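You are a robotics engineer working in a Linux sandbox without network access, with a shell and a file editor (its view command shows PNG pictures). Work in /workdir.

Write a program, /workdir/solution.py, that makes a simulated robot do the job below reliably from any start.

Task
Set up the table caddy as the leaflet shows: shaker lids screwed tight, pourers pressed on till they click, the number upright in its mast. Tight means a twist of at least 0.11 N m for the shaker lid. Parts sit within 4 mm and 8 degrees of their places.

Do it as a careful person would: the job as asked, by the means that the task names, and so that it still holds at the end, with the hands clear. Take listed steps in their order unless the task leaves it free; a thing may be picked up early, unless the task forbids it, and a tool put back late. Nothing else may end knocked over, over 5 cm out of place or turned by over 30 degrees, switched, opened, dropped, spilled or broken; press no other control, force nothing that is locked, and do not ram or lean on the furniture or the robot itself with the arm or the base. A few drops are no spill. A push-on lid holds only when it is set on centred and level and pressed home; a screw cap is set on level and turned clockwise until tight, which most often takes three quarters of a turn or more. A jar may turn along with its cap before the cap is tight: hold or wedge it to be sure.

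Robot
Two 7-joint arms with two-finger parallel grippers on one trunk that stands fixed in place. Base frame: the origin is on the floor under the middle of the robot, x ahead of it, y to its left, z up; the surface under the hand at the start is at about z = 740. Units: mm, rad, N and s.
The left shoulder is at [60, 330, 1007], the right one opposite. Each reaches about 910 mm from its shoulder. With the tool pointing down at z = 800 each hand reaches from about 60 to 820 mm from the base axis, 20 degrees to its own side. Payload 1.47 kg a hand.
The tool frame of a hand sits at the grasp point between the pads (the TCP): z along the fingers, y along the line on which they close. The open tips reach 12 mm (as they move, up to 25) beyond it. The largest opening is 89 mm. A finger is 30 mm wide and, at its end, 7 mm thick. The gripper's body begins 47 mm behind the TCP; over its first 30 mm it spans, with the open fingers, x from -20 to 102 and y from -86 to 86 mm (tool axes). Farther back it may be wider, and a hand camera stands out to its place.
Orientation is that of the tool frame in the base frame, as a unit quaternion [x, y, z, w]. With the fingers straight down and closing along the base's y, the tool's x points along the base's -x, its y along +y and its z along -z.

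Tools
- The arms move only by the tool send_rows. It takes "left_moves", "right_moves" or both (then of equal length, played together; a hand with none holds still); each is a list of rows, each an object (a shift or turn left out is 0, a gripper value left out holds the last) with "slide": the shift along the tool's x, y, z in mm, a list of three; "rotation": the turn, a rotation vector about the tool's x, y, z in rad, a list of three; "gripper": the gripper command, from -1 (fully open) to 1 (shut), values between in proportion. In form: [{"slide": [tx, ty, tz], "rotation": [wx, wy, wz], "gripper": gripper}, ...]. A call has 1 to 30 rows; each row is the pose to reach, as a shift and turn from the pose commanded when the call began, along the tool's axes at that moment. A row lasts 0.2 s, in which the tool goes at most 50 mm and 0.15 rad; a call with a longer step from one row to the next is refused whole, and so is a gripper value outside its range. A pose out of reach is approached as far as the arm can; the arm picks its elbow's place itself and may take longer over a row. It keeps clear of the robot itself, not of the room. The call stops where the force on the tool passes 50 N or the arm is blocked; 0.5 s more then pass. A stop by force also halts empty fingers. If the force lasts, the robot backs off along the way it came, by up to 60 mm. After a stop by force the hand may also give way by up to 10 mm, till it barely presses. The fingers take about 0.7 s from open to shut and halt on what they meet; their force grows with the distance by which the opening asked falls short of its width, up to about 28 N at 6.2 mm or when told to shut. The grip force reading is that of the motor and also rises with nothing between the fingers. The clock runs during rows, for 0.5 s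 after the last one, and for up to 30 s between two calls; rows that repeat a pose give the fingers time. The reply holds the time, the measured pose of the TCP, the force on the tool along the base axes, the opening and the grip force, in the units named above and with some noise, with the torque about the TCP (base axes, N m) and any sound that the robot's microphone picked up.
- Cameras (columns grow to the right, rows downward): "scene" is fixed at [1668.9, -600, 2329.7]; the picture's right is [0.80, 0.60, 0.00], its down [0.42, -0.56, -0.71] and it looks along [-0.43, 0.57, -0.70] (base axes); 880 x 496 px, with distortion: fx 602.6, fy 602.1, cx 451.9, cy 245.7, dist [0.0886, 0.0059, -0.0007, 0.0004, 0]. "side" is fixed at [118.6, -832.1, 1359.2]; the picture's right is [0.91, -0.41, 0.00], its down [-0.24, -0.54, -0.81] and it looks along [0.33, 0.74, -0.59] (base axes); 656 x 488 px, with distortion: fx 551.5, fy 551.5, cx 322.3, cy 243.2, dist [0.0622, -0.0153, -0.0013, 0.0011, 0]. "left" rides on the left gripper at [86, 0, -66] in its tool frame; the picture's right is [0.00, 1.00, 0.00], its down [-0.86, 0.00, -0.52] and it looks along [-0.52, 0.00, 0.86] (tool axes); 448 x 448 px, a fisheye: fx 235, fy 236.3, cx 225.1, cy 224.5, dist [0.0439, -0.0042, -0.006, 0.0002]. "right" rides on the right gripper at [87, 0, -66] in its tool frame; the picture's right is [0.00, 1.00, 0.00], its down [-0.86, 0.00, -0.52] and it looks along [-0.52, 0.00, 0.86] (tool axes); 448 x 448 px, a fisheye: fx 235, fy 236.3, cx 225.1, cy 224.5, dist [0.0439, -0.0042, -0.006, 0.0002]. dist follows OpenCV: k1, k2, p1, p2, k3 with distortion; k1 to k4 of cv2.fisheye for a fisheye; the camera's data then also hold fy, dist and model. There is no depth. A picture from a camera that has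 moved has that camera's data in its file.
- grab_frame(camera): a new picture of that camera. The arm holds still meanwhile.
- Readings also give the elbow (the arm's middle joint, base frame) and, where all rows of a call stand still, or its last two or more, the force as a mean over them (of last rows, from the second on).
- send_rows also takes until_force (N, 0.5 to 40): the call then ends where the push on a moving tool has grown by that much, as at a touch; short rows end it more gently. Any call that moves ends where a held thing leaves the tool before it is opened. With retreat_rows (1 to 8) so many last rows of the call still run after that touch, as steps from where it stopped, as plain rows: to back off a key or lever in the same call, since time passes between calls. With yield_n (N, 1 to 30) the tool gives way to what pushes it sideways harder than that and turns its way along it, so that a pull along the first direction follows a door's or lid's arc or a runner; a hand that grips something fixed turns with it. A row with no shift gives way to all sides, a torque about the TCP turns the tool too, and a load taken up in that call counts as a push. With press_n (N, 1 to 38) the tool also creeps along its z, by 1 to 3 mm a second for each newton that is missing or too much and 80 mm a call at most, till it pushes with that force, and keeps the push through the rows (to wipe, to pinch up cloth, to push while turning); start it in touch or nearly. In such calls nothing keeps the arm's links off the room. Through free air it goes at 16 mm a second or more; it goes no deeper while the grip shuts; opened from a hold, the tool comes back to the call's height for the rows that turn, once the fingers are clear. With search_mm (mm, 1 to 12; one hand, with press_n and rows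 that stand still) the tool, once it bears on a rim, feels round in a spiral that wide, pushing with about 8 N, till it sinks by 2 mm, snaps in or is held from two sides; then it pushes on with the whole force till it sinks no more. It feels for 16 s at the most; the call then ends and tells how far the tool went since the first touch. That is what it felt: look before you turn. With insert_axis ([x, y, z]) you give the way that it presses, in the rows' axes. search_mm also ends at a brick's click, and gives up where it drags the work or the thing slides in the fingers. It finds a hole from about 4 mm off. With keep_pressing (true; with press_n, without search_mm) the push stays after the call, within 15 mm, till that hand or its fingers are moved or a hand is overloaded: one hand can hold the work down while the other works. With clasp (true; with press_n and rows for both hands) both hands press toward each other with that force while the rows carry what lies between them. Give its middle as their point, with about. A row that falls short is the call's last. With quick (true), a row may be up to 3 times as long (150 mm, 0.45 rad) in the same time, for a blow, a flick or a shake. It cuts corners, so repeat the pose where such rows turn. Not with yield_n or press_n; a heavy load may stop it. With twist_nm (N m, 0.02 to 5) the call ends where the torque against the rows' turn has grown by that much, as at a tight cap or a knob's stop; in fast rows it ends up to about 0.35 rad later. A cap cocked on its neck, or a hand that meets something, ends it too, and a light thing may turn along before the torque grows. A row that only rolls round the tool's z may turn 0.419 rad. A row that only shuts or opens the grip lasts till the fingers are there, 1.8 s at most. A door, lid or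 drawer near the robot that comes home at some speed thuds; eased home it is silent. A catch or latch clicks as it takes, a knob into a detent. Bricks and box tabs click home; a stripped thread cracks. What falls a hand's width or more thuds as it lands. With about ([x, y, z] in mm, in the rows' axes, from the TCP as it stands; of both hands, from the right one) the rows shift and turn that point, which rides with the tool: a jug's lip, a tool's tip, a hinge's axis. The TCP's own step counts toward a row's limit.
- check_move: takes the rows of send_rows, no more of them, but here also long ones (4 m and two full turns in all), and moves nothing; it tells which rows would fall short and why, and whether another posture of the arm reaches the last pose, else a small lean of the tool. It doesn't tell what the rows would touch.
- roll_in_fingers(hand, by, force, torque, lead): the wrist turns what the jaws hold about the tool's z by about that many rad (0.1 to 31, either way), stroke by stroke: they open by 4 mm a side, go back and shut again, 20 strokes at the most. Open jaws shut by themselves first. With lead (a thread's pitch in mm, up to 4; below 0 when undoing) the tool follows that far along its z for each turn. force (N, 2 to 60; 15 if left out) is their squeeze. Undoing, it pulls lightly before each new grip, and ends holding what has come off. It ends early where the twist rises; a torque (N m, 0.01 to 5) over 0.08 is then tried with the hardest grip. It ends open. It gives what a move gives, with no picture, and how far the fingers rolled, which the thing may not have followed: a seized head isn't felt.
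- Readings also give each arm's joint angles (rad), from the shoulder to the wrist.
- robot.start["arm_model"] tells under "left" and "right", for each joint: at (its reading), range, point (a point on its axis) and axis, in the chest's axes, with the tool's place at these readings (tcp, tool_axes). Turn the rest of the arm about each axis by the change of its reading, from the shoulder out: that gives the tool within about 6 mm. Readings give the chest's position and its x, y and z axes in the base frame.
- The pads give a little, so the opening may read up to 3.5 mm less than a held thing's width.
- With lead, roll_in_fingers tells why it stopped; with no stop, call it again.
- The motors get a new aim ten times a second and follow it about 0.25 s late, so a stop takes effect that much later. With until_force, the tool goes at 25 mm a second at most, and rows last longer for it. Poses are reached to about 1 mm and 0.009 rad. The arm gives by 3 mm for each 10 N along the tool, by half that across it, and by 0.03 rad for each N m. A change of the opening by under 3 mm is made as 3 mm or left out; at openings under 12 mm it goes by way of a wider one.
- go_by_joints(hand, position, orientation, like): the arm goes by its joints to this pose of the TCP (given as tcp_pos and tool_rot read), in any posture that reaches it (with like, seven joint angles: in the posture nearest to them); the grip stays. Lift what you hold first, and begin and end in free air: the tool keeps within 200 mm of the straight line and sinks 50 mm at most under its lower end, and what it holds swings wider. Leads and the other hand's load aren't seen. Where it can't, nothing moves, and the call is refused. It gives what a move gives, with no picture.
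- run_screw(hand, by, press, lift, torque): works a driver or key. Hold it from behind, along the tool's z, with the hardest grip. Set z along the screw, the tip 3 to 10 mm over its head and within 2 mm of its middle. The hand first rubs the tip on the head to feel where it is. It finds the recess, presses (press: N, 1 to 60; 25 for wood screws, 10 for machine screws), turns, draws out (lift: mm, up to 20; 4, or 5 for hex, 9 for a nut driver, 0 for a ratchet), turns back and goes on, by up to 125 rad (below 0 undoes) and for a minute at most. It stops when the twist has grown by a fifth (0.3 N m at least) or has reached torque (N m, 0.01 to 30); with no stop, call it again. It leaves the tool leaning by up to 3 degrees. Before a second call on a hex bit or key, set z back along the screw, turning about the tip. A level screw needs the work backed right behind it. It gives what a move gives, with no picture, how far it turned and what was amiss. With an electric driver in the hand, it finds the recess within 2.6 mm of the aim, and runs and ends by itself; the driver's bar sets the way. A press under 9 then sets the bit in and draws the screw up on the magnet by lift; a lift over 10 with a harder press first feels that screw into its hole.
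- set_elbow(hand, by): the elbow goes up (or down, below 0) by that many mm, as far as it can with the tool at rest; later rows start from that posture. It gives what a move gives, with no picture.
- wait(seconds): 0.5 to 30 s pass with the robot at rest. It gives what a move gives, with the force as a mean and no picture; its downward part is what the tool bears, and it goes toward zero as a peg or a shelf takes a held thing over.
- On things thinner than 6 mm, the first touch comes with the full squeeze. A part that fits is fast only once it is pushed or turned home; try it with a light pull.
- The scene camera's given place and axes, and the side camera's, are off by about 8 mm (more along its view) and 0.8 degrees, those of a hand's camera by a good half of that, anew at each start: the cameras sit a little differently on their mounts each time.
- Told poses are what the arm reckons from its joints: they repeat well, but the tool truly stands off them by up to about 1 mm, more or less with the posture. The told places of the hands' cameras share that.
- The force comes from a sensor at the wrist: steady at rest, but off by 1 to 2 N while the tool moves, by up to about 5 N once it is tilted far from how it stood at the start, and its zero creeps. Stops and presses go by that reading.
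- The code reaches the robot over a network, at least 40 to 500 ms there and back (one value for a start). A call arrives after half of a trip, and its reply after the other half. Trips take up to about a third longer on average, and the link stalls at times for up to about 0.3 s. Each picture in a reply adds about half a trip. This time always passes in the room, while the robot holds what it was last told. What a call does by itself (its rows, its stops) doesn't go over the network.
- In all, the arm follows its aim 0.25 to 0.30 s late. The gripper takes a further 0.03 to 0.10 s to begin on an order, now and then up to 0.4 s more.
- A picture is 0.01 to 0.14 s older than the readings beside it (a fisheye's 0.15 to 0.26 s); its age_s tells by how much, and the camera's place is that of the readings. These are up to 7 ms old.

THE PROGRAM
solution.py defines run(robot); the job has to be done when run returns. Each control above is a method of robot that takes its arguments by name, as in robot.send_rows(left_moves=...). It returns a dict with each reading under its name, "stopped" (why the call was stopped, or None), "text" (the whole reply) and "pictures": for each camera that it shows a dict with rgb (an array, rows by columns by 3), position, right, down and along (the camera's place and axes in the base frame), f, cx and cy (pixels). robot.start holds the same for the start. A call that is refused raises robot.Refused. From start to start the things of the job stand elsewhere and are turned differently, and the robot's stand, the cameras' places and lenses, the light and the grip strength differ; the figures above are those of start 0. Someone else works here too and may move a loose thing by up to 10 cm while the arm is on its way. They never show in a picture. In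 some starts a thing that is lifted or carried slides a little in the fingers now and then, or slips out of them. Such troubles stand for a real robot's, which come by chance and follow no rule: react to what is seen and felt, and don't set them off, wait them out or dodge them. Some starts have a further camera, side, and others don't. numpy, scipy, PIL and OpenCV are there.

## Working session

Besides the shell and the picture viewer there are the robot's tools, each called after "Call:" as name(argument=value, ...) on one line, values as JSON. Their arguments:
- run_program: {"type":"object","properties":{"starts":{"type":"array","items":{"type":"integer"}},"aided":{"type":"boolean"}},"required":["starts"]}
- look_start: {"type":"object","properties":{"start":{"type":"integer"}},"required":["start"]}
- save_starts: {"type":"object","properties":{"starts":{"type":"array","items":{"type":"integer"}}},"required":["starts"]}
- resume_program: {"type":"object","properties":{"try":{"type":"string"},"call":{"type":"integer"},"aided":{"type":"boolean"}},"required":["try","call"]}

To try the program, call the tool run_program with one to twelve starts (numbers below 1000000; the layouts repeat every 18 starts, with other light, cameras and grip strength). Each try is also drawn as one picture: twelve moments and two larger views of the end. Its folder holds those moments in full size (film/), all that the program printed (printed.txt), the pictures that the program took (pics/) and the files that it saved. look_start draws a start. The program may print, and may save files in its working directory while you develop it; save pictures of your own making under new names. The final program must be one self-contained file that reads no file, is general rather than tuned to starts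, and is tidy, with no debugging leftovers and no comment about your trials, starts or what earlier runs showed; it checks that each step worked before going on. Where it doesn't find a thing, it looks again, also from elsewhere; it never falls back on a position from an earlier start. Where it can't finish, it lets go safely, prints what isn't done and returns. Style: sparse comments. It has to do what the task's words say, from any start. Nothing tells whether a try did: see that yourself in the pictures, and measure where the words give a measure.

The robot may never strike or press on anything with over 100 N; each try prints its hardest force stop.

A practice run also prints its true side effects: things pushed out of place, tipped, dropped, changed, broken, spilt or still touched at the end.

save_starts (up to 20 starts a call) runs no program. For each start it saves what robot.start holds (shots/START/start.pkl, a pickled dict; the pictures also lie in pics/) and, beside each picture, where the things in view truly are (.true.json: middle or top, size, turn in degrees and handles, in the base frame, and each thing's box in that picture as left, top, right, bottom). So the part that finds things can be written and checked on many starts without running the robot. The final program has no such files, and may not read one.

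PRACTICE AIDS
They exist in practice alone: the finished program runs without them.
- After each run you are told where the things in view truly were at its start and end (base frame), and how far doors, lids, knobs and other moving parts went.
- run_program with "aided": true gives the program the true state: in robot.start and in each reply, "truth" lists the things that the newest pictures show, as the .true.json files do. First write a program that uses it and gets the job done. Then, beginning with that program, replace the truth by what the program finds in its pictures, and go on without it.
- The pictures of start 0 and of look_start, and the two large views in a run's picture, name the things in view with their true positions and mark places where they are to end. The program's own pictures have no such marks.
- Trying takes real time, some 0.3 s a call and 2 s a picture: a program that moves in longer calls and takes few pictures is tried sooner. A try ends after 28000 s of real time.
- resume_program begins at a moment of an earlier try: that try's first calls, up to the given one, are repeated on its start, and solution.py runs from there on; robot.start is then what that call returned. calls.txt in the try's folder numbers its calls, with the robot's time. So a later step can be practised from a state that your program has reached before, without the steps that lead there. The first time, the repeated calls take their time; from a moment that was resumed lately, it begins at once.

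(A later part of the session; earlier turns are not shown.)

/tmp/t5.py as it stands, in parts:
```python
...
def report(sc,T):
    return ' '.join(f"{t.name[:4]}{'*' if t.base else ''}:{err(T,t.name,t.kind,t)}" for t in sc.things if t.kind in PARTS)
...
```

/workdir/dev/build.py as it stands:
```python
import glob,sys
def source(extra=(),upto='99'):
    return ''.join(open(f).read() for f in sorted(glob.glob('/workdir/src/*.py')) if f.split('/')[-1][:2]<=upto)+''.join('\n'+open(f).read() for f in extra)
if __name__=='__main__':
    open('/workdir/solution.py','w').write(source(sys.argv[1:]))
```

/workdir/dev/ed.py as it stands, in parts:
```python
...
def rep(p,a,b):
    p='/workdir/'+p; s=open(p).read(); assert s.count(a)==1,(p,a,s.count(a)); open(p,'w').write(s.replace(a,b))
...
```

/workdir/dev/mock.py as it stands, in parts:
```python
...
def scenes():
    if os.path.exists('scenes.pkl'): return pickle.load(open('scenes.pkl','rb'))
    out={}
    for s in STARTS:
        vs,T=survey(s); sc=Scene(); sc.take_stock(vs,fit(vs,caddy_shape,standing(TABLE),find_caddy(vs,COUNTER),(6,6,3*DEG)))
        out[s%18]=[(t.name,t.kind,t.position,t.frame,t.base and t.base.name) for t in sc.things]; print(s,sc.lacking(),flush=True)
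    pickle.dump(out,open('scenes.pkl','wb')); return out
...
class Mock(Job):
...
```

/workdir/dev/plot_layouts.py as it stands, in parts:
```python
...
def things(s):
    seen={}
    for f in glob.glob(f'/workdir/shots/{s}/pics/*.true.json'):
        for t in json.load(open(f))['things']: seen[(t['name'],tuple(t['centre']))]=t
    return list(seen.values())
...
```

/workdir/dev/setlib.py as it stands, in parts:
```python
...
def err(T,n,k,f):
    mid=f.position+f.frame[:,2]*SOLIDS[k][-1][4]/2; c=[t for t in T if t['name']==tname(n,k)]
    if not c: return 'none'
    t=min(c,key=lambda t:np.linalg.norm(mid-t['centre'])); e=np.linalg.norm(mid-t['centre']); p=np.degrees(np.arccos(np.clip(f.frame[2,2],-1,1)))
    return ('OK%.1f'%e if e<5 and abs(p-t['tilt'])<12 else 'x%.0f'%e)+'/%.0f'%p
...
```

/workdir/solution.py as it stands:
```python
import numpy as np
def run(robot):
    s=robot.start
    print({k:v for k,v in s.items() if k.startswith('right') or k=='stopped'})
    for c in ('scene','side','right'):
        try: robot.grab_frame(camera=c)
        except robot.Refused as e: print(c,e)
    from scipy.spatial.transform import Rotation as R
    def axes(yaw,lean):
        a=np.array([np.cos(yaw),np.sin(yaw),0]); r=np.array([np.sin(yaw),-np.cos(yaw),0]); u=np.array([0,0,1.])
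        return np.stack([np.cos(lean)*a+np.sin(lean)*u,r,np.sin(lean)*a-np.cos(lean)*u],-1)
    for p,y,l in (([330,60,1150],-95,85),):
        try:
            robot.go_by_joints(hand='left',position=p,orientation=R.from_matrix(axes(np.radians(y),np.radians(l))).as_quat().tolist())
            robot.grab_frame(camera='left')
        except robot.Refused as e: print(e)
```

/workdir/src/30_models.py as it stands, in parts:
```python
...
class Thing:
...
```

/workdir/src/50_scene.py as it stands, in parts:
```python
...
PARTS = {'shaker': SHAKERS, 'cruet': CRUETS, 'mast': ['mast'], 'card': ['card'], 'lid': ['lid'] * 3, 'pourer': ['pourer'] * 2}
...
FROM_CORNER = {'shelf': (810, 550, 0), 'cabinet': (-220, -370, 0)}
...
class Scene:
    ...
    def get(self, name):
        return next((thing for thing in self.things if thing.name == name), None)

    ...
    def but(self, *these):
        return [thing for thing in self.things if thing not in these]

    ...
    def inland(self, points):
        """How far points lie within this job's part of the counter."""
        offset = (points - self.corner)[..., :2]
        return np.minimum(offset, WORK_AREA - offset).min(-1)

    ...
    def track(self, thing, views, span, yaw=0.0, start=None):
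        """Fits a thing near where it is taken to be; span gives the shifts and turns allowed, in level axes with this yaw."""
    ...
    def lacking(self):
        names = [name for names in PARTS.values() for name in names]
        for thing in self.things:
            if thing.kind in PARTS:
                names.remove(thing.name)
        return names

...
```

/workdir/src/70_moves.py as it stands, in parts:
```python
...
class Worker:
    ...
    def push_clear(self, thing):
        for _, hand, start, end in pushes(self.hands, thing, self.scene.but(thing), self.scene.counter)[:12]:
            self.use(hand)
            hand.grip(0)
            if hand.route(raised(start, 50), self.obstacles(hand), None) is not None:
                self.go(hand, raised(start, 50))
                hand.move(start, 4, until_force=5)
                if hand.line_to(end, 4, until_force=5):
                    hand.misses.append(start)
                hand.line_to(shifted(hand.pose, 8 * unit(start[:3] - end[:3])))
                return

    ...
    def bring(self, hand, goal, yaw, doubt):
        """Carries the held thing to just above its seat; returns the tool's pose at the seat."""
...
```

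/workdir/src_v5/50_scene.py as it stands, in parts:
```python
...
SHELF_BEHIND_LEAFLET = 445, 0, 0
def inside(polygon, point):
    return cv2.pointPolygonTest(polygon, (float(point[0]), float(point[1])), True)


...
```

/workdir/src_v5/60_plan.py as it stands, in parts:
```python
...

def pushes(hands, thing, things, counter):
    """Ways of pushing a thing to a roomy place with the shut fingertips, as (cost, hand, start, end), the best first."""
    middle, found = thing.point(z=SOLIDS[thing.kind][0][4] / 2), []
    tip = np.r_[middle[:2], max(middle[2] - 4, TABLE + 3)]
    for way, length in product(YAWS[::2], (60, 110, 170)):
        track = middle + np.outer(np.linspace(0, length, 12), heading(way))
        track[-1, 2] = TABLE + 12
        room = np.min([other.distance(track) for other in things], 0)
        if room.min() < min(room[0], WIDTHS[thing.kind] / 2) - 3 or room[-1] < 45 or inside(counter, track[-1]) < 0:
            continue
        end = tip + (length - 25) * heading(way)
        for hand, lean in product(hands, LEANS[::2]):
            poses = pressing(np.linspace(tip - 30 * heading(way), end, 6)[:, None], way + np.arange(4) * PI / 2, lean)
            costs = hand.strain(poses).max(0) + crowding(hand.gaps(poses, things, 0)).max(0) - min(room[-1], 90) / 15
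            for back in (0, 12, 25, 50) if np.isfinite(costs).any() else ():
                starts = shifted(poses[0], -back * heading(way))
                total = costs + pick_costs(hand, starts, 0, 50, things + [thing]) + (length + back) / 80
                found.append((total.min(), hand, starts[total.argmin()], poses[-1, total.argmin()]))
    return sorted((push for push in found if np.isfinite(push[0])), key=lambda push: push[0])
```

```bash
cd /workdir && cat dev/mock.py; echo ------; cat dev/t_stock.py; echo -----; ls dev/tmp; cat dev/tmp/m3.py; echo ----; cat dev/tmp/m1.py; echo; cat dev/ed.py; sed -n '/^def find_corner/,/^def /p' src/35_find.py
```

```text
from h import *
import os,copy
def scenes():
    if os.path.exists('scenes.pkl'): return pickle.load(open('scenes.pkl','rb'))
    out={}
    for s in STARTS:
        vs,T=survey(s); sc=Scene(); sc.take_stock(vs,fit(vs,caddy_shape,standing(TABLE),find_caddy(vs,COUNTER),(6,6,3*DEG)))
        out[s%18]=[(t.name,t.kind,t.position,t.frame,t.base and t.base.name) for t in sc.things]; print(s,sc.lacking(),flush=True)
    pickle.dump(out,open('scenes.pkl','wb')); return out
class Robot:
    class Refused(Exception): pass
    def __init__(s):
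        s.start={'chest position':[0,0,1007],'stopped':None}; s.state=s.start; s.job=None; s.calls=0
        for h,y in(('left',450),('right',-450)): s.state.update({h+'_tcp_pos':[310,y,1050],h+'_tool_rot':Rotation.from_matrix(axes(np.sign(y)*50*DEG,0.)).as_quat(),h+'_grip_width':OPEN,h+'_ft_force':[0,0,0],h+'_wrist_torque':[0,0,0],h+'_joint angles':[0]*7,h+'_elbow':[0,0,2000]})
    def send_rows(s,left_moves=None,right_moves=None,**o):
        h='left' if left_moves else 'right'; rows=left_moves or right_moves; hand=s.job.hands[h=='right']; st=s.state=dict(s.state); s.calls+=1
        p,R=hand.aim; r=rows[-1]; p=p+R@r.get('slide',[0,0,0]); R=R@Rotation.from_rotvec(r.get('rotation',[0,0,0])).as_matrix()
        st[h+'_tcp_pos']=p; st[h+'_tool_rot']=Rotation.from_matrix(R).as_quat()
        st[h+'_joint angles']=[0]*6+[hand.side*hand.posture(np.r_[p,angles_of(R)[:2]])[2]]
        if 'gripper' in rows[0]: st[h+'_grip_width']=s.width if rows[0]['gripper']==1 else (1-rows[0]['gripper'])/2*OPEN
        return st
    def check_move(s,**k): return {'text':''}
class Mock(Job):
    def __init__(s,things):
        s.robot=Robot(); Job.__init__(s,s.robot); s.robot.job=s; s.log=[]; sc=s.scene
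        sc.things=[Thing(*copy.deepcopy(t[:4])) for t in things]
        for t,d in zip(sc.things,things): t.base=d[4] and sc.get(d[4])
        sc.counter=cv2.convexHull(np.float32([t.position[:2] for t in sc.things if t.kind!='leaflet']))
        sc.measure=sc.measure_held=sc.tipped_over=lambda *a,**k:None; sc.still_there=lambda *a:True
        sc.things.append(Thing('shelf','shelf',sc.get('leaflet').position+SHELF_BEHIND_LEAFLET,np.eye(3)))
        for h in s.hands: h.look=lambda:None
    def seize(s,m): s.robot.width=m.thing.width; s.log.append('%s%d:%.0f(%.1f)'%(m.hand.name[0],m.thing.pitch,m.lean/DEG,m.cost)); Job.seize(s,m)
    def seat(s,thing,base):
        b=s.scene.get(base); thing.base=b; thing.position=b.point(*SEATS[thing.name][base]); thing.frame=b.frame
    def upto(s,name):
        for n,b in [(j,'caddy') for j in SHAKERS]+[('lid',j) for j in SHAKERS]+[(j,'caddy') for j in CRUETS]+[('pourer',j) for j in CRUETS]+[('mast','caddy'),('card','mast')]:
            t=[t for t in s.scene.things if t.name==n and (t.base is None or t.base.kind=='holder')][0]
            if (n,b)==name: return t
            s.seat(t,b)
MANNER={'shaker':dict(rise=36),'cruet':dict(rise=36),'lid':dict(rise=22,back=40,sweep=6),'pourer':dict(rise=30),'mast':dict(turns=(0,PI),rise=36),'card':dict(turns=(0,PI),rise=32,back=45)}
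if __name__=='__main__':
    SC=scenes(); rng=np.random.default_rng(int(sys.argv[1]))
    for s in map(int,sys.argv[2:]):
        o=f'{s} '
        for name,pitch in((('chili','caddy'),90),(('lid','herbs'),180),(('vinegar','caddy'),90),(('pourer','vinegar'),116),(('mast','caddy'),90),(('card','mast'),90)):
            job=Mock(SC[s]); t=job.upto(name); a=t.position[:2]; t.base=None; goal=job.goal(*name,**MANNER[t.kind]); t0=time.time()
            for _ in range(200):
                t.position,t.frame=resting(t.kind,pitch)(np.r_[a+rng.uniform(0,1)*(goal.place[:2]-a)+rng.normal(0,35,2),rng.uniform(0,2*PI)])
                pts=np.array([t.point(z=z) for z in np.linspace(0,SOLIDS[t.kind][-1][4],6)])
                if min(x.distance(pts).min() for x in job.scene.but(t))>SOLIDS[t.kind][-1 if t.kind in FLAT else 0][0]+3: break
            try: m=job.fetch([t],goal); job.bring(m.hand,goal,m.set_yaw); r=''
            except Trouble as e: r='FAIL '+str(e)[:20]
            o+=f"| {t.kind} {' '.join(job.log)} {r} {time.time()-t0:.0f}s "
        print(o,flush=True)
------
from setlib import *
def report(sc,T):
    return ' '.join(f"{t.name[:4]}{'*' if t.base else ''}:{err(T,t.name,t.kind,t)}" for t in sc.things if t.kind in PARTS)
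acc=Scene.accept
def accept(s,options,least):
    n=len(s.things); acc(s,options,least); s.sc=getattr(s,'sc',[])+[f'{t.name[:4]} {sc:.2f}' for sc,t in options if t in s.things[n:]]
Scene.accept=accept
for k in sys.argv[1:]:
    t0=time.time(); sc=Scene()
    if k in SETS:
        vs,T=getset(k); h=[t for t in T if t['name']=='number holder'][0]; sc.things=[Thing('holder','holder',np.r_[h['centre'][:2],TABLE]+40*heading(np.float64(1)),spin(np.radians(h['yaw']+10)))]
    else: vs,T=survey(int(k))
    sc.take_stock(vs,fit(vs,caddy_shape,standing(TABLE),find_caddy(vs,COUNTER),(6,6,3*DEG)))
    h=[t for t in T if t['name']=='number holder'][0]
    r=report(sc,T)
    print(k,'hold %.1f'%np.linalg.norm(sc.get('holder').position[:2]-h['centre'][:2]),'LACK',sc.lacking(),r if k in SETS else [x for x in r.split() if 'OK' not in x],'\n    ',' '.join(x for x in sc.sc if k in SETS or float(x[-4:])<.5),'%.0fs'%(time.time()-t0),flush=True)
-----
d.py
hard.pkl
m1.py
m3.py
from mock import *
SC=scenes(); C=pickle.load(open('/tmp/hard.pkl','rb')); ims=[]; n=0; t0=time.time()
for k,(s,name,p,F) in enumerate(C):
    job=Mock(SC[s]); t=job.upto(name); t.base=None; t.position,t.frame=p,F
    ps=pushes(job.hands,t,job.scene.but(t),job.scene.counter); n+=bool(ps)
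    if not ps or len(sys.argv)>1:
        x,y=np.meshgrid(np.arange(150,-150,-1.5)+p[0],np.arange(150,-150,-1.5)+p[1],indexing='ij'); im=np.zeros(x.shape+(3,))
        for z in(745,765,790,825,880):
            P=np.dstack([x,y,0*x+z]); im+=45*(np.min([o.distance(P) for o in job.scene.but(t)],0)<0)[...,None]
        for z in(742,746,750,755): im[t.distance(np.dstack([x,y,0*x+z]))<0]=(255,60,60)
        uv=lambda q:(int((150+p[1]-q[1])/1.5),int((150+p[0]-q[0])/1.5)); im=np.ascontiguousarray(im.astype(np.uint8))
        cv2.polylines(im,[np.array([uv(q[0]) for q in job.scene.counter])],True,(0,120,0))
        if ps: cv2.arrowedLine(im,uv(ps[0][2]),uv(ps[0][3]),(255,255,0))
        ims.append(label(im,f'{k} L{s}'+(' %.0f'%ps[0][0] if ps else '')))
print(n,'of',len(C),(time.time()-t0)/len(C)); mont(ims,8)
----
from mock import *
# lids and pourers dropped anywhere near their way, with pushes played out ideally
SC=scenes(); rng=np.random.default_rng(int(sys.argv[1])); N={}
def _push(s,thing):
    ps=pushes(s.hands,thing,s.scene.but(thing),s.scene.counter)
    if not ps: s.log.append('NOPUSH'); s.stuck=True; return
    s.robot.width=0; Job.push_clear(s,thing); c,h,a,b=ps[0]; w=unit((b-a)[:3]); mid=thing.point(z=SOLIDS[thing.kind][0][4]/2)
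    tip=b[:3]+tool_of(b)@[-15*np.sign(b[4]),0,25]; thing.position=thing.position+((tip-mid)@w+25)*w; s.log.append('PUSH(%.1f)'%c)
Mock.push_clear=_push
_sc=Job.shift_clear
def _shift(s,t): r=_sc(s,t); s.log.append('SHIFT' if r else 'noshift'); return r
Mock.shift_clear=_shift
for s in map(int,sys.argv[2:]):
    o=f'{s} '
    for name,pitch in((('lid','herbs'),180),(('lid','herbs'),0),(('pourer','vinegar'),116),(('pourer','vinegar'),90)):
        job=Mock(SC[s]); job.stuck=False; t=job.upto(name); a=t.position[:2]; t.base=None; goal=job.goal(*name,**MANNER[t.kind]); t0=time.time()
        for _ in range(2000):
            t.position,t.frame=resting(t.kind,pitch)(np.r_[a+rng.uniform(0,1)*(goal.place[:2]-a)+rng.normal(0,45,2),rng.uniform(0,2*PI)])
            pts=np.array([t.point(z=z) for z in np.linspace(0,SOLIDS[t.kind][-1][4],6)]); rr=np.array([15,15,15,3,3,3]) if t.kind=='pourer' else 23.5
            g=min((x.distance(pts)-rr).min() for x in job.scene.but(t))
            if 0<g<20 and inside(job.scene.counter,t.position)>-30: break
        p=np.round(t.position[:2]); r='FAIL'
        for k in range(3):
            try: m=job.fetch([t],goal); job.bring(m.hand,goal,m.set_yaw); r=''; break
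            except Trouble as e:
                if job.stuck or 'no grasp' not in str(e): r='FAIL '+str(e)[:30]; break
        o+=f"| {t.kind}{pitch} {p if r else ''} {' '.join(job.log)} {r} {time.time()-t0:.0f}s "
    print(o,flush=True)

def sub(p,a,b,new):
    p='/workdir/'+p; s=open(p).read(); i=s.index(a); j=s.index(b,i) if b else len(s); open(p,'w').write(s[:i]+new+s[j:])
def rep(p,a,b):
    p='/workdir/'+p; s=open(p).read(); assert s.count(a)==1,(p,a,s.count(a)); open(p,'w').write(s.replace(a,b))
B,V,FI,MO,FD,H,S,P,M,J,T='src/10_base.py src/20_view.py src/25_fit.py src/30_models.py src/35_find.py src/40_hand.py src/50_scene.py src/60_plan.py src/70_moves.py src/80_job.py dev/trace.py'.split()
def find_corner(views, area):
    """The counter's near right corner."""
    plan = Plan(views, TABLE, *area, 4.0)
    x, y = plan.points[0, :, 0], plan.points[:, 0, 1]
    front = x[np.argmax(plan.edges.real[y > -450].mean(0) * (x < 560))]
    end = y[np.argmin(plan.edges.real[:, (x > front) & (x < front + 350)].mean(1) * (y < -450))]
    return np.array([front, end, TABLE])


def find_leaflet(views, area):
```

```bash
cd /workdir/dev && cat > /tmp/e2.py <<'EOF'
from ed import *
rep(P,"def pushes(hands, thing, things, counter):","def pushes(hands, thing, things, inland):")
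rep(P,"inside(counter, track[-1]) < 0","inland(track[-1]) < 50")
rep(M,"self.scene.but(thing), self.scene.counter)","self.scene.but(thing), self.scene.inland)")
rep('dev/mock.py',"        sc.counter=cv2.convexHull(np.float32([t.position[:2] for t in sc.things if t.kind!='leaflet']))\n","        sc.corner=sc.get('shelf').position-FROM_CORNER['shelf']\n")
rep('dev/mock.py',"        sc.things.append(Thing('shelf','shelf',sc.get('leaflet').position+SHELF_BEHIND_LEAFLET,np.eye(3)))\n","")
rep('dev/mock.py',"s.job=None; s.calls=0","s.job=None; s.calls=0; s.width=0")
rep('dev/mock.py',"job.bring(m.hand,goal,m.set_yaw)","job.bring(m.hand,goal,m.set_yaw,0)")
rep('dev/mock.py',"print(s,sc.lacking(),flush=True)","print(s,sc.lacking(),sc.corner,[x for x in report(sc,T).split() if 'OK' not in x],flush=True)")
rep('dev/mock.py',"from h import *\n","from setlib import *\ndef report(sc,T):\n    return ' '.join(f\"{t.name[:4]}{'*' if t.base else ''}:{err(T,t.name,t.kind,t)}\" for t in sc.things if t.kind in PARTS)\n")
EOF
PYTHONPATH=.:$PYTHONPATH python3 /tmp/e2.py; grep -n "inside\|\.counter\b\|SHELF" ../src/*.py; head -30 h.py; cat setlib.py | head -40; ls
```

```text
../src/35_find.py:125:    inside = np.vstack([oblong(210 - 2 * k, 140 - 2 * k)[:, 0] for k in (5, 15, 30)])
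../src/35_find.py:129:        + 0.4 * (plan.mean(wood, inside @ turn.T) - plan.mean(wood, outside @ turn.T))))[0]
import sys,time,pickle,glob
sys.path.insert(0,'/workdir/dev')
from build import source
from data import *
open('/tmp/sol.py','w').write(source()); sys.path.insert(0,'/tmp')
from sol import *
import sol
def mkview(e,mount=None):
    h=e['cam']; s=e['state']
    v=View(e['pic'],np.array(s[h+'_tcp_pos'],float),Rotation.from_quat(s[h+'_tool_rot']).as_matrix(),s[h+'_grip_width'],np.zeros(6) if mount is None else mount[h]); v.hand=h; v.tag=e['tag']; v.truth=e.get('truth')
    return v
def rload(r): return pickle.load(open(glob.glob(f'/workdir/runs/{r}*')[0]+'/log.pkl','rb'))
def whiten(vs):
    for h in('left','right'):
        g=[v for v in vs if v.hand==h]
        if not g: continue
        c=np.vstack([v.counter_colours() for v in g]); tint=np.median(c/c.mean(1,keepdims=True),0)
        for v in g: v.balance(tint)
def mont(ims,cols,name='a',scale=1):
    ims=[np.clip(i,0,255).astype(np.uint8) for i in ims]; ims=[np.dstack([i]*3) if i.ndim==2 else i for i in ims]
    H=max(i.shape[0] for i in ims);W=max(i.shape[1] for i in ims)
    ims=[cv2.copyMakeBorder(np.ascontiguousarray(i),0,H-i.shape[0]+2,0,W-i.shape[1]+2,cv2.BORDER_CONSTANT) for i in ims]
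    while len(ims)%cols: ims.append(np.zeros_like(ims[0]))
    im=np.vstack([np.hstack(ims[i:i+cols]) for i in range(0,len(ims),cols)])
    if scale!=1: im=cv2.resize(im,None,fx=scale,fy=scale,interpolation=cv2.INTER_AREA if scale<1 else cv2.INTER_CUBIC)
    cv2.imwrite(f'/workdir/v/{name}.png',im[...,::-1])
def top(a): return np.ascontiguousarray(a.swapaxes(0,1)[::-1,::-1])
def label(im,t):
    im=np.ascontiguousarray(np.clip(im,0,255).astype(np.uint8)); cv2.putText(im,str(t),(3,12),0,.45,(0,255,255),1); return im
def survey(s):
from sets import *
def tname(n,k): return NM.get(n,n if k=='pourer' else n+' '+k)
def err(T,n,k,f):
    mid=f.position+f.frame[:,2]*SOLIDS[k][-1][4]/2; c=[t for t in T if t['name']==tname(n,k)]
    if not c: return 'none'
    t=min(c,key=lambda t:np.linalg.norm(mid-t['centre'])); e=np.linalg.norm(mid-t['centre']); p=np.degrees(np.arccos(np.clip(f.frame[2,2],-1,1)))
    return ('OK%.1f'%e if e<5 and abs(p-t['tilt'])<12 else 'x%.0f'%e)+'/%.0f'%p
def base(vs):
    sc=Scene(); sc.put('caddy',fit(vs,caddy_shape,standing(TABLE),find_caddy(vs,COUNTER),(6,6,3*DEG))); sc.put('leaflet',find_leaflet(vs,((480,-400),(1000,450)))); sc.put('holder',find_holder(vs,COUNTER,sc.taken())); return sc
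if __name__=='__main__':
  for k in sys.argv[1]:
    vs,T=getset(k); sc=base(vs); print(k,'holder',[t['centre'] for t in T if t['name']=='number holder'][:1],sc.get('holder').position)
    for kind in sys.argv[2:] or PARTS:
        t0=time.time()
        if kind not in FLAT: print('  ',kind,'loose ',[f'{n[:4]} {f.score:.2f} {err(T,n,kind,f)}' for n,f in find_loose(vs,COUNTER,kind,sc.taken()) if n][:4])
        if kind!='pourer': print('  ',kind,'fallen',[f'{n[:4]} {f.score:.2f} {err(T,n,kind,f)}' for n,f in find_fallen(vs,COUNTER,kind,sc.taken()) if n][:6],'%.0fs'%(time.time()-t0))
ba.py
build.py
cam.py
crops.py
data.py
e1.py
e10.py
e11.py
e12.py
e13.py
e14.py
e15.py
e16.py
e17.py
e18.py
e2.py
e3.py
e4.py
e5.py
e6.py
e7.py
e8.py
e9.py
ed.py
f.py
h.py
m1.py
m2.py
mock.py
mounts.pkl
mounts_ba.pkl
moved.py
plot_layouts.py
scenes.pkl
setlib.py
sets.py
starts.py
survey.py
t_all.py
t_ba.py
t_cal.py
t_jar.py
t_lid.py
t_plan.py
t_rz.py
t_stock.py
tmp
trace.py
x1.py
x2.py
x3.py
x4.py
x5.py
xlib.py
```

```bash
cd /workdir/dev && mv scenes.pkl scenes_old.pkl && cat > /tmp/sc.py <<'EOF'
from mock import *
scenes()
EOF
time PYTHONPATH=.:$PYTHONPATH timeout 570 python3 /tmp/sc.py
```

```text
0 [] [ 222. -536.  740.] []
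1 [] [ 422. -536.  740.] []
2 [] [ 422. -540.  740.] []
3 [] [ 218. -536.  740.] []
4 [] [ 222. -536.  740.] []
5 [] [ 326. -536.  740.] []
6 [] [ 374. -536.  740.] []
7 [] [ 422. -536.  740.] []
8 [] [ 422. -536.  740.] []
9 [] [ 422. -536.  740.] []
10 [] [ 370. -540.  740.] []
29 [] [ 474. -536.  740.] []
12 [] [ 326. -636.  740.] []
13 [] [ 422. -540.  740.] []
14 [] [ 422. -536.  740.] []
15 [] [ 226. -536.  740.] []
16 [] [ 322. -636.  740.] []
17 [] [ 422. -584.  740.] []
real	9m24.147s
user	9m31.830s
sys	0m6.685s
```

```bash
cd /workdir/dev && cat > /tmp/q.py <<'EOF'
from mock import *
SC=scenes()
for s in range(18):
    j=Mock(SC[s]); sc=j.scene
    o=np.array([t.position[:2]-sc.corner[:2] for t in sc.things if t.kind in PARTS or t.kind in('caddy','holder')])
    print(s,o.min(0).round(),o.max(0).round(),(sc.get('leaflet').position-sc.corner)[:2].round(),(sc.get('caddy').position-sc.corner)[:2].round())
EOF
PYTHONPATH=.:$PYTHONPATH python3 /tmp/q.py; timeout 400 python3 mock.py 1 0 12; cd ..; python3 dev/build.py dev/trace.py; cat dev/trace.py
```

```text
0 [57. 53.] [355. 805.] [377. 562.] [127. 428.]
1 [19. 98.] [328. 799.] [384. 555.] [208. 499.]
2 [ 80. 123.] [332. 891.] [390. 540.] [158. 585.]
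3 [34. 97.] [388. 745.] [374. 555.] [279. 488.]
4 [72. 91.] [408. 905.] [362. 594.] [197. 495.]
5 [ 39. 148.] [395. 838.] [359. 525.] [203. 502.]
6 [ 49. 167.] [322. 839.] [385. 580.] [267. 509.]
7 [38. 63.] [427. 820.] [386. 567.] [133. 546.]
8 [48. 73.] [338. 856.] [389. 549.] [221. 550.]
9 [59. 90.] [388. 903.] [378. 530.] [251. 495.]
10 [ 35. 159.] [313. 872.] [380. 564.] [144. 463.]
11 [ 40. 118.] [376. 858.] [358. 653.] [217. 464.]
12 [ 52. 106.] [325. 868.] [368. 544.] [255. 501.]
13 [ 65. 124.] [403. 868.] [362. 554.] [247. 656.]
14 [ 74. 114.] [304. 804.] [380. 532.] [238. 498.]
15 [ 75. 146.] [373. 811.] [346. 603.] [229. 481.]
16 [51. 79.] [387. 864.] [380. 584.] [203. 494.]
17 [ 17. 130.] [306. 836.] [373. 586.] [230. 554.]
0 | shaker l90:48(3.1) l0:0(2.0)  2s | lid r180:62(7.5) r90:48(1.7) r0:-16(1.6)  7s | cruet r90:-28(7.8) l0:0(0.1)  3s | pourer r116:-16(4.8) r90:48(1.6)  3s | mast r90:0(7.6) r90:62(4.7) r0:0(0.1)  25s | card r90:48(8.4) r0:-8(0.5)  11s 
12 | shaker r90:48(8.0) l0:0(2.3)  4s | lid l180:55(8.4) r90:48(2.2) r0:16(2.6)  8s | cruet l90:48(3.4) r0:0(0.1)  2s | pourer l116:24(1.5) r90:62(1.8)  3s | mast l90:16(3.6) r90:55(1.8) r0:0(0.1)  23s | card r90:-24(5.7) r90:-28(4.3) r0:0(0.6)  23s 
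import pickle as _pk, time as _time, traceback as _tb, copy as _cp
np.set_printoptions(precision=1,suppress=True,linewidth=200)
_LOG=[]; _FITS=[]; _F=open('notes.txt','w'); _S={'truth':None,'calls':0,'clock':0}
def note(*a): print(f"[{_S['calls']} {_S['clock']:.0f}s]",*a,file=_F,flush=True)
class _Proxy:
    def __init__(s,r): s._r=r; s.start=r.start; s.Refused=r.Refused
    def __getattr__(s,n):
        def f(**k):
            try: r=getattr(s._r,n)(**k)
            except s.Refused as e: note('REFUSED',n,str(e)[:200]); raise
            _S['calls']+=1; _S['clock']=r.get('clock',_S['clock'])
            if n=='grab_frame': _S['pic']=r['pictures'][k['camera']]; _S['truth']=r.get('truth')
            elif n=='check_move':
                if 'fall short' in r['text']: note('  check:',r['text'][:260].replace('\n',' '))
            else:
                h='left' if 'left_moves' in k or k.get('hand')=='left' else 'right'; rows=k.get(h+'_moves',[])
                o={a:(np.round(b,2).tolist() if a!='keep_pressing' else b) for a,b in k.items() if not a.endswith('_moves') and a not in('insert_axis','hand')}
                if rows and 'gripper' in rows[0]: o['g']=round(rows[0]['gripper'],2)
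                x={a:b for a,b in r.items() if a=='heard' or 'out of reach' in a or 'went since' in a}
                R=Rotation.from_quat(r[h+'_tool_rot']).as_matrix()
                note('   >',h[0],len(rows),o or '',np.array(r[h+'_tcp_pos']),'%.1f %.1f'%(np.degrees(np.arctan2(R[0,1],-R[1,1])),np.degrees(np.arctan2(R[2,0],-R[2,2]))),'F',r[h+'_ft_force'],'Tz',r[h+'_wrist_torque'][2],'w',r[h+'_grip_width'],'j67',r[h+'_joint angles'][5:],'el',round(r[h+'_elbow'][2]),(r['stopped'] or '').split('):')[-1][:60],x or '')
            return r
        return f
def _wrap(cls,name,after=None,before=None):
    f=getattr(cls,name) if cls else globals()[name]
    def g(*a,**k):
        if before: before(*a,**k)
        r=f(*a,**k)
        if after: after(r,*a,**k)
        return r
    setattr(cls,name,g) if cls else globals().__setitem__(name,g)
def _look(v,h):
    v.index=len(_LOG); v.truth=_S['truth']; note('  look',v.index)
    _LOG.append(dict(cam=h.name,tag=_S.get('tag',''),pic=_S['pic'],state={k:x for k,x in h.reply.items() if k not in('pictures','truth','text')},truth=_S['truth'],mount=h.mount.copy(),white=v.white))
_NM={'caddy':'table caddy','holder':'number holder','mast':'number mast','card':'table number card','lid':'shaker lid','herbs':'herb shaker'}
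def _err(thing,pos,fr,T):
    n=_NM.get(thing.name,thing.name if thing.kind=='pourer' else thing.name+' '+thing.kind); c=[t for t in T or [] if t['name']==n]
    if not c or thing.kind in('leaflet','shelf'): return ''
    mid=pos+fr[:,2]*SOLIDS[thing.kind][-1][4]/2; t=min(c,key=lambda t:np.linalg.norm(mid-t['centre']))
    return f"err {mid-t['centre']} tilt {np.degrees(np.arccos(min(1,fr[2,2]))):.1f}/{t['tilt']}"
def _track(r,sc,thing,views,span,yaw=0.,start=None):
    v=views[-1]; _FITS.append(dict(view=v.index,views=[w.index for w in views],kind=thing.kind,name=thing.name,position=r.position,frame=r.frame,score=r.score,span=span,yaw=yaw,start=(thing.position,thing.frame),things=[(t.name,t.kind,t.position,t.frame) for t in sc.things if t is not thing]))
    if _S.get('quiet'): return
    note('  fit',len(_FITS)-1,thing.name,'v',v.index,span,'score %.2f seen %.2f'%(r.score,r.seen),'d',(r.position-thing.position)@spin(yaw),_err(thing,r.position,r.frame,v.truth))
def _held(r,sc,hand,view,doubt=0):
    _S['quiet']=False; t=hand.held; F=_FITS[-14:]
    note('  HELD',len(_FITS)-13,t.name,'v',view.index,' '.join('%.2f'%f['score'] for f in F[1::2]),'d',(t.position-hand.tcp-hand.tool@hand.first_hold[0])@spin(hand.pose[3]),_err(t,t.position,t.frame,view.truth))
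_wrap(Scene,'measure_held',_held,lambda *a:_S.update(quiet=True))
_wrap(Hand,'look',_look); _wrap(Scene,'track',_track)
_wrap(None,'calibrate',lambda r,*a:note('calibrate',r[0],r[1],np.round(r[2],2).tolist()))
_wrap(Scene,'take_stock',lambda r,sc,views,c:note('stock',sc.lacking(),' '.join(f"{t.name}{'*' if t.base else ''}{'/%d'%t.pitch if t.pitch else ''}({t.position[0]:.0f},{t.position[1]:.0f})" for t in sc.things)))
_wrap(Worker,'seize',None,lambda s,m:note('TAKE',m.thing.name,m.hand.name,'cost %.1f yaw %.0f lean %.0f set %.0f'%(m.cost,*np.degrees([m.yaw,m.lean,m.set_yaw]))))
_wrap(Worker,'works',lambda r,s,m,g:r or note('  no way',m.thing.name,m.hand.name,'cost %.1f yaw %.0f lean %.0f set %.0f'%(m.cost,*np.degrees([m.yaw,m.lean,m.set_yaw]))))
for _n in('seat_jar','screw_lid','press_pourer','seat_mast','slot_card','put_down','bring','tighten','confirm','enter_slot','inspect','draw_tight','press_home','clear','restage','shift_clear','push_clear','caught','put_back','follow_caddy','grip_again','lay_down'):
    if hasattr(Job,_n): _wrap(Job,_n,None,lambda s,*a,_n=_n,**k:(note('==',_n,*[x if isinstance(x,str) else getattr(x,'name','') for x in a]),_S.update(tag=_n)))
_wrap(Hand,'back_out',None,lambda *a:note('== back_out'))
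_wrap(Job,'twist',lambda r,*a:note('  twist %.3f'%r))
def _tinit(s,*a): Exception.__init__(s,*a); _S['quiet']=False; note('TROUBLE',type(s).__name__,getattr(a[0],'name',a[0]) if a else '')
Trouble.__init__=_tinit
_run=run
def run(robot):
    t=_time.time()
    try: _run(_Proxy(robot))
    except Exception: note(_tb.format_exc()); print('EXC',_tb.format_exc()[-300:])
    finally: note('end real %.0f'%(_time.time()-t)); [_pk.dump(_LOG[i:i+55],open(f'log{i//55}.pkl','wb')) for i in range(0,len(_LOG),55)]; _pk.dump(_FITS,open('fits.pkl','wb'))
```

Call:
run_program(starts=[119,120,121,122,126,112])

```text
start 119: the program ran to its end; ended at 1023 s after 851 calls; force stops 0; side effects: none; picture: runs/038_start119/film.png
truly, at the start (base frame, mm): table caddy middle [691.0, -72.0, 756.0], turned 91.0 degrees; cheese shaker middle [683.0, 161.0, 777.0], turned -29.0 degrees; chili shaker middle [598.0, 321.0, 777.0], turned -148.0 degrees; herb shaker middle [732.0, 285.0, 777.0], turned 131.0 degrees; oil cruet middle [513.0, 173.0, 793.0], turned 89.0 degrees; vinegar cruet middle [520.0, 30.0, 793.0], turned -72.0 degrees; number mast middle [704.0, -237.0, 815.0], turned -98.0 degrees; table number card middle [692.0, -321.0, 776.0], turned -98.0 degrees; shaker lid middle [743.0, -418.0, 749.0], turned 73.0 degrees; shaker lid middle [849.0, -204.0, 749.0], turned 140.0 degrees; shaker lid middle [572.0, -270.0, 749.0], turned 29.0 degrees; pourer middle [537.0, -151.0, 755.0], turned 42.0 degrees; pourer middle [547.0, -85.0, 755.0], turned 143.0 degrees; number holder middle [697.0, -282.0, 751.0], turned -98.0 degrees
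truly, at the end (base frame, mm): table caddy middle [694.0, -70.0, 756.0], turned 89.0 degrees; cheese shaker middle [727.0, -137.0, 785.0], turned 54.0 degrees; chili shaker middle [730.0, -71.0, 785.0], turned -178.0 degrees; herb shaker middle [728.0, -3.0, 785.0], turned -13.0 degrees; oil cruet middle [513.0, 173.0, 793.0], turned 89.0 degrees; vinegar cruet middle [520.0, 30.0, 793.0], turned -72.0 degrees; number mast middle [704.0, -237.0, 815.0], turned -98.0 degrees; table number card middle [692.0, -321.0, 776.0], turned -98.0 degrees; shaker lid middle [728.0, -3.0, 819.0], turned 74.0 degrees; shaker lid middle [727.0, -137.0, 819.0], turned 87.0 degrees; shaker lid middle [730.0, -71.0, 819.0], turned 161.0 degrees; pourer middle [537.0, -151.0, 755.0], turned 42.0 degrees; pourer middle [547.0, -85.0, 755.0], turned 143.0 degrees; caddy leaflet middle [925.0, 112.0, 873.0], turned -93.0 degrees; number holder middle [697.0, -282.0, 751.0], turned -98.0 degrees; portion collar middle [590.0, 480.0, 746.0], turned -90.0 degrees
Trouble: the lid slipped out of the hand
Trouble: the lid does not get tight
Trouble: the right hand has no way there
Trouble: the right hand has no way there
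Trouble: the right hand has no way there
Trouble: the right hand has no way there
Trouble: the right hand has no way there
Trouble: the right hand has no way there
Trouble: the right hand has no way there
Not done: lid tight on the herbs; oil cruet in its well; vinegar cruet in its well; pourer clicked onto the oil; pourer clicked onto the vinegar; mast in its socket; number card in the mast; final check

start 120: the program ran to its end; ended at 1704 s after 943 calls; force stops 0; side effects: none; picture: runs/038_start120/film.png
truly, at the start (base frame, mm): table caddy middle [581.0, -135.0, 756.0], turned -84.0 degrees; cheese shaker middle [505.0, 233.0, 777.0], turned 123.0 degrees; chili shaker middle [607.0, 61.0, 777.0], turned 62.0 degrees; herb shaker middle [418.0, -51.0, 777.0], turned 113.0 degrees; oil cruet middle [526.0, 82.0, 793.0], turned 47.0 degrees; vinegar cruet middle [433.0, 54.0, 793.0], turned -69.0 degrees; number mast middle [539.0, -299.0, 815.0], turned -94.0 degrees; table number card middle [533.0, -383.0, 776.0], turned -94.0 degrees; shaker lid middle [420.0, -286.0, 749.0], turned 84.0 degrees; shaker lid middle [481.0, -526.0, 749.0], turned 39.0 degrees; shaker lid middle [378.0, -364.0, 749.0], turned -144.0 degrees; pourer middle [638.0, -512.0, 755.0], turned 126.0 degrees; pourer middle [405.0, -187.0, 755.0], turned 39.0 degrees; number holder middle [536.0, -343.0, 751.0], turned -94.0 degrees; caddy leaflet middle [788.0, -87.0, 873.0], turned -88.0 degrees
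truly, at the end (base frame, mm): table caddy middle [582.0, -135.0, 756.0], turned -85.0 degrees; cheese shaker middle [541.0, -71.0, 785.0], turned 59.0 degrees; chili shaker middle [548.0, -137.0, 785.0], turned 39.0 degrees; herb shaker middle [554.0, -207.0, 785.0], turned -163.0 degrees; oil cruet middle [612.0, -63.0, 801.0], turned 47.0 degrees; vinegar cruet middle [625.0, -199.0, 801.0], turned -69.0 degrees; number mast middle [619.0, -131.0, 818.0], turned -85.0 degrees; table number card middle [619.0, -131.0, 907.0], turned -85.0 degrees; shaker lid middle [548.0, -137.0, 819.0], turned -58.0 degrees; shaker lid middle [541.0, -71.0, 819.0], turned 154.0 degrees; shaker lid middle [554.0, -207.0, 819.0], turned -146.0 degrees; pourer middle [612.0, -63.0, 863.0], turned 132.0 degrees; pourer middle [625.0, -199.0, 863.0], turned -77.0 degrees; portion collar middle [440.0, 445.0, 746.0], turned -90.0 degrees; portion collar middle [440.0, 380.0, 746.0], turned -90.0 degrees; guide bush middle [450.0, 520.0, 747.0], turned -90.0 degrees
Trouble: not found: card
Trouble: not found: card
Trouble: the left hand was stopped: out of reach
Trouble: not found: card

start 121: the program ran to its end; ended at 2201 s after 1334 calls; force stops 0; side effects: none; picture: runs/038_start121/film.png
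truly, at the start (base frame, mm): table caddy middle [669.0, 116.0, 756.0], turned 92.0 degrees; cheese shaker middle [487.0, 231.0, 777.0], turned 74.0 degrees; chili shaker middle [595.0, 327.0, 777.0], turned -149.0 degrees; herb shaker middle [509.0, 52.0, 777.0], turned -123.0 degrees; oil cruet middle [803.0, 291.0, 793.0], turned -161.0 degrees; vinegar cruet middle [727.0, 329.0, 793.0], turned -54.0 degrees; number mast middle [625.0, -135.0, 815.0], turned -57.0 degrees; table number card middle [672.0, -206.0, 776.0], turned -57.0 degrees; shaker lid middle [825.0, -296.0, 749.0], turned -157.0 degrees; shaker lid middle [520.0, -185.0, 749.0], turned 0.0 degrees; shaker lid middle [571.0, -335.0, 749.0], turned 105.0 degrees; pourer middle [522.0, -53.0, 755.0], turned -34.0 degrees; pourer middle [769.0, -394.0, 755.0], turned 86.0 degrees; number holder middle [650.0, -173.0, 751.0], turned -57.0 degrees
truly, at the end (base frame, mm): table caddy middle [668.0, 116.0, 756.0], turned 92.0 degrees; cheese shaker middle [705.0, 49.0, 785.0], turned -31.0 degrees; chili shaker middle [703.0, 117.0, 785.0], turned 35.0 degrees; herb shaker middle [700.0, 185.0, 785.0], turned -146.0 degrees; oil cruet middle [633.0, 47.0, 801.0], turned -131.0 degrees; vinegar cruet middle [630.0, 183.0, 801.0], turned -55.0 degrees; number mast middle [631.0, 116.0, 818.0], turned -89.0 degrees; table number card middle [631.0, 116.0, 907.0], turned 91.0 degrees; shaker lid middle [700.0, 185.0, 819.0], turned -42.0 degrees; shaker lid middle [703.0, 117.0, 819.0], turned 9.0 degrees; shaker lid middle [705.0, 49.0, 819.0], turned 101.0 degrees; pourer middle [630.0, 183.0, 863.0], turned 83.0 degrees; pourer middle [633.0, 47.0, 863.0], turned -148.0 degrees; portion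 collar middle [540.0, 480.0, 746.0], turned -90.0 degrees; portion collar middle [540.0, 545.0, 746.0], turned -90.0 degrees; guide bush middle [550.0, 620.0, 747.0], turned -90.0 degrees
Trouble: the right hand has no way there
Trouble: the card is not where it was
Trouble: the right hand has no way there
Trouble: the right hand has no way there
Trouble: the card is not where it was
Trouble: the right hand has no way there
Trouble: the right hand has no way there
Trouble: the card is not where it was
Not done: final check

start 122: the program ran to its end; ended at 699 s after 439 calls; force stops 0; side effects: tc cheese lid is still touched; picture: runs/038_start122/film.png
truly, at the start (base frame, mm): table caddy middle [660.0, -37.0, 756.0], turned -81.0 degrees; cheese shaker middle [648.0, 138.0, 777.0], turned 61.0 degrees; chili shaker middle [504.0, 98.0, 777.0], turned -36.0 degrees; herb shaker middle [696.0, 262.0, 777.0], turned -124.0 degrees; oil cruet middle [589.0, 268.0, 793.0], turned -13.0 degrees; vinegar cruet middle [725.0, 161.0, 793.0], turned -11.0 degrees; number mast middle [667.0, -216.0, 815.0], turned -99.0 degrees; table number card middle [654.0, -300.0, 776.0], turned -99.0 degrees; shaker lid middle [515.0, 12.0, 749.0], turned 80.0 degrees; shaker lid middle [567.0, -222.0, 749.0], turned -95.0 degrees; shaker lid middle [497.0, -184.0, 749.0], turned -5.0 degrees; pourer middle [497.0, -111.0, 755.0], turned 86.0 degrees; pourer middle [640.0, -411.0, 755.0], turned 26.0 degrees; number holder middle [660.0, -260.0, 751.0], turned -99.0 degrees; pump knob middle [640.0, 435.0, 751.0], turned -90.0 degrees
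truly, at the end (base frame, mm): table caddy middle [661.0, -38.0, 756.0], turned -81.0 degrees; cheese shaker middle [616.0, 23.0, 785.0], turned 61.0 degrees; chili shaker middle [627.0, -43.0, 785.0], turned -36.0 degrees; herb shaker middle [637.0, -110.0, 785.0], turned -125.0 degrees; oil cruet middle [589.0, 268.0, 793.0], turned -13.0 degrees; vinegar cruet middle [725.0, 161.0, 793.0], turned -11.0 degrees; number mast middle [667.0, -216.0, 815.0], turned -99.0 degrees; table number card middle [654.0, -300.0, 776.0], turned -99.0 degrees; shaker lid middle [616.0, 23.0, 819.0], turned 3.0 degrees; shaker lid middle [567.0, -222.0, 749.0], turned -95.0 degrees; shaker lid middle [497.0, -184.0, 749.0], turned -5.0 degrees; pourer middle [497.0, -111.0, 755.0], turned 86.0 degrees; pourer middle [640.0, -411.0, 755.0], turned 26.0 degrees; caddy leaflet middle [895.0, -5.0, 873.0], turned -91.0 degrees; number holder middle [660.0, -260.0, 751.0], turned -99.0 degrees; pump knob middle [640.0, 435.0, 751.0], turned -90.0 degrees
Trouble: the left hand was stopped: out of reach
Trouble: the left hand was stopped: out of reach
EXC                  ~~~~~~~~~~~^^^^^^
  File "solution.py", line 919, in strain
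    off = np.concatenate([(poses - miss)[..., :3] / 60, wrap((poses - miss)[..., 3:]) / (0.7, 0.35)], -1)
                           ~~~~~~^~~~~~
ValueError: operands could not be broadcast together with shapes (2,6) (5,)

start 126: the program ran to its end; ended at 1082 s after 611 calls; force stops 0; side effects: none; picture: runs/038_start126/film.png
truly, at the start (base frame, mm): table caddy middle [349.0, -108.0, 756.0], turned 173.0 degrees; cheese shaker middle [357.0, 268.0, 777.0], turned 34.0 degrees; chili shaker middle [524.0, 119.0, 777.0], turned 66.0 degrees; herb shaker middle [332.0, 129.0, 777.0], turned -65.0 degrees; oil cruet middle [370.0, 24.0, 793.0], turned 67.0 degrees; vinegar cruet middle [510.0, -9.0, 793.0], turned -47.0 degrees; number mast middle [503.0, -246.0, 815.0], turned -96.0 degrees; table number card middle [494.0, -330.0, 776.0], turned -96.0 degrees; shaker lid middle [322.0, -335.0, 749.0], turned -35.0 degrees; shaker lid middle [577.0, -235.0, 749.0], turned 84.0 degrees; shaker lid middle [410.0, -291.0, 749.0], turned -101.0 degrees; pourer middle [300.0, -265.0, 755.0], turned 7.0 degrees; pourer middle [383.0, -478.0, 755.0], turned 168.0 degrees; caddy leaflet middle [692.0, 30.0, 873.0], turned -88.0 degrees; number holder middle [498.0, -290.0, 751.0], turned -96.0 degrees
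truly, at the end (base frame, mm): table caddy middle [348.0, -111.0, 756.0], turned 172.0 degrees; cheese shaker middle [421.0, -85.0, 785.0], turned 25.0 degrees; chili shaker middle [352.0, -76.0, 785.0], turned 23.0 degrees; herb shaker middle [286.0, -68.0, 785.0], turned -95.0 degrees; oil cruet middle [412.0, -158.0, 801.0], turned 64.0 degrees; vinegar cruet middle [277.0, -138.0, 801.0], turned -47.0 degrees; number mast middle [343.0, -149.0, 818.0], turned 172.0 degrees; table number card middle [344.0, -148.0, 907.0], turned -8.0 degrees; shaker lid middle [352.0, -76.0, 819.0], turned 172.0 degrees; shaker lid middle [421.0, -85.0, 819.0], turned -83.0 degrees; shaker lid middle [286.0, -68.0, 819.0], turned 121.0 degrees; pourer middle [412.0, -158.0, 863.0], turned -150.0 degrees; pourer middle [277.0, -138.0, 863.0], turned -52.0 degrees; portion collar middle [340.0, 480.0, 746.0], turned -90.0 degrees; portion collar middle [340.0, 545.0, 746.0], turned -90.0 degrees; pump knob middle [440.0, 435.0, 751.0], turned -90.0 degrees

start 112: the program ran to its end; ended at 1487 s after 787 calls; force stops 0; side effects: none; picture: runs/038_start112/film.png
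truly, at the start (base frame, mm): table caddy middle [419.0, -40.0, 756.0], turned -150.0 degrees; cheese shaker middle [293.0, 213.0, 777.0], turned 8.0 degrees; chili shaker middle [376.0, 371.0, 777.0], turned -93.0 degrees; herb shaker middle [448.0, 259.0, 777.0], turned 90.0 degrees; oil cruet middle [361.0, 131.0, 793.0], turned -132.0 degrees; vinegar cruet middle [508.0, 146.0, 793.0], turned 117.0 degrees; number mast middle [430.0, -216.0, 815.0], turned -80.0 degrees; table number card middle [444.0, -300.0, 776.0], turned -80.0 degrees; shaker lid middle [300.0, -250.0, 749.0], turned 151.0 degrees; shaker lid middle [420.0, -445.0, 749.0], turned 55.0 degrees; shaker lid middle [630.0, -216.0, 749.0], turned -75.0 degrees; pourer middle [525.0, -316.0, 755.0], turned -115.0 degrees; pourer middle [303.0, -398.0, 755.0], turned -170.0 degrees; caddy leaflet middle [678.0, 62.0, 873.0], turned -88.0 degrees; number holder middle [437.0, -260.0, 751.0], turned -80.0 degrees
truly, at the end (base frame, mm): table caddy middle [420.0, -41.0, 756.0], turned -150.0 degrees; cheese shaker middle [462.0, 24.0, 785.0], turned -93.0 degrees; chili shaker middle [403.0, -12.0, 785.0], turned -106.0 degrees; herb shaker middle [344.0, -45.0, 785.0], turned 85.0 degrees; oil cruet middle [499.0, -39.0, 801.0], turned -131.0 degrees; vinegar cruet middle [380.0, -107.0, 801.0], turned 177.0 degrees; number mast middle [439.0, -74.0, 818.0], turned -150.0 degrees; table number card middle [438.0, -73.0, 907.0], turned -150.0 degrees; shaker lid middle [462.0, 24.0, 819.0], turned -108.0 degrees; shaker lid middle [344.0, -45.0, 819.0], turned -72.0 degrees; shaker lid middle [403.0, -12.0, 819.0], turned -131.0 degrees; pourer middle [499.0, -39.0, 863.0], turned 90.0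 degrees; pourer middle [380.0, -107.0, 863.0], turned 103.0 degrees; portion collar middle [340.0, 480.0, 746.0], turned -90.0 degrees; portion collar middle [340.0, 545.0, 746.0], turned -90.0 degrees; pump knob middle [440.0, 435.0, 751.0], turned -90.0 degrees
Trouble: the lid slipped out of the hand
Trouble: the right hand was stopped: stopped in row 5 (right hand): the held thing left the tool; the commanded pose is now the measured one
```

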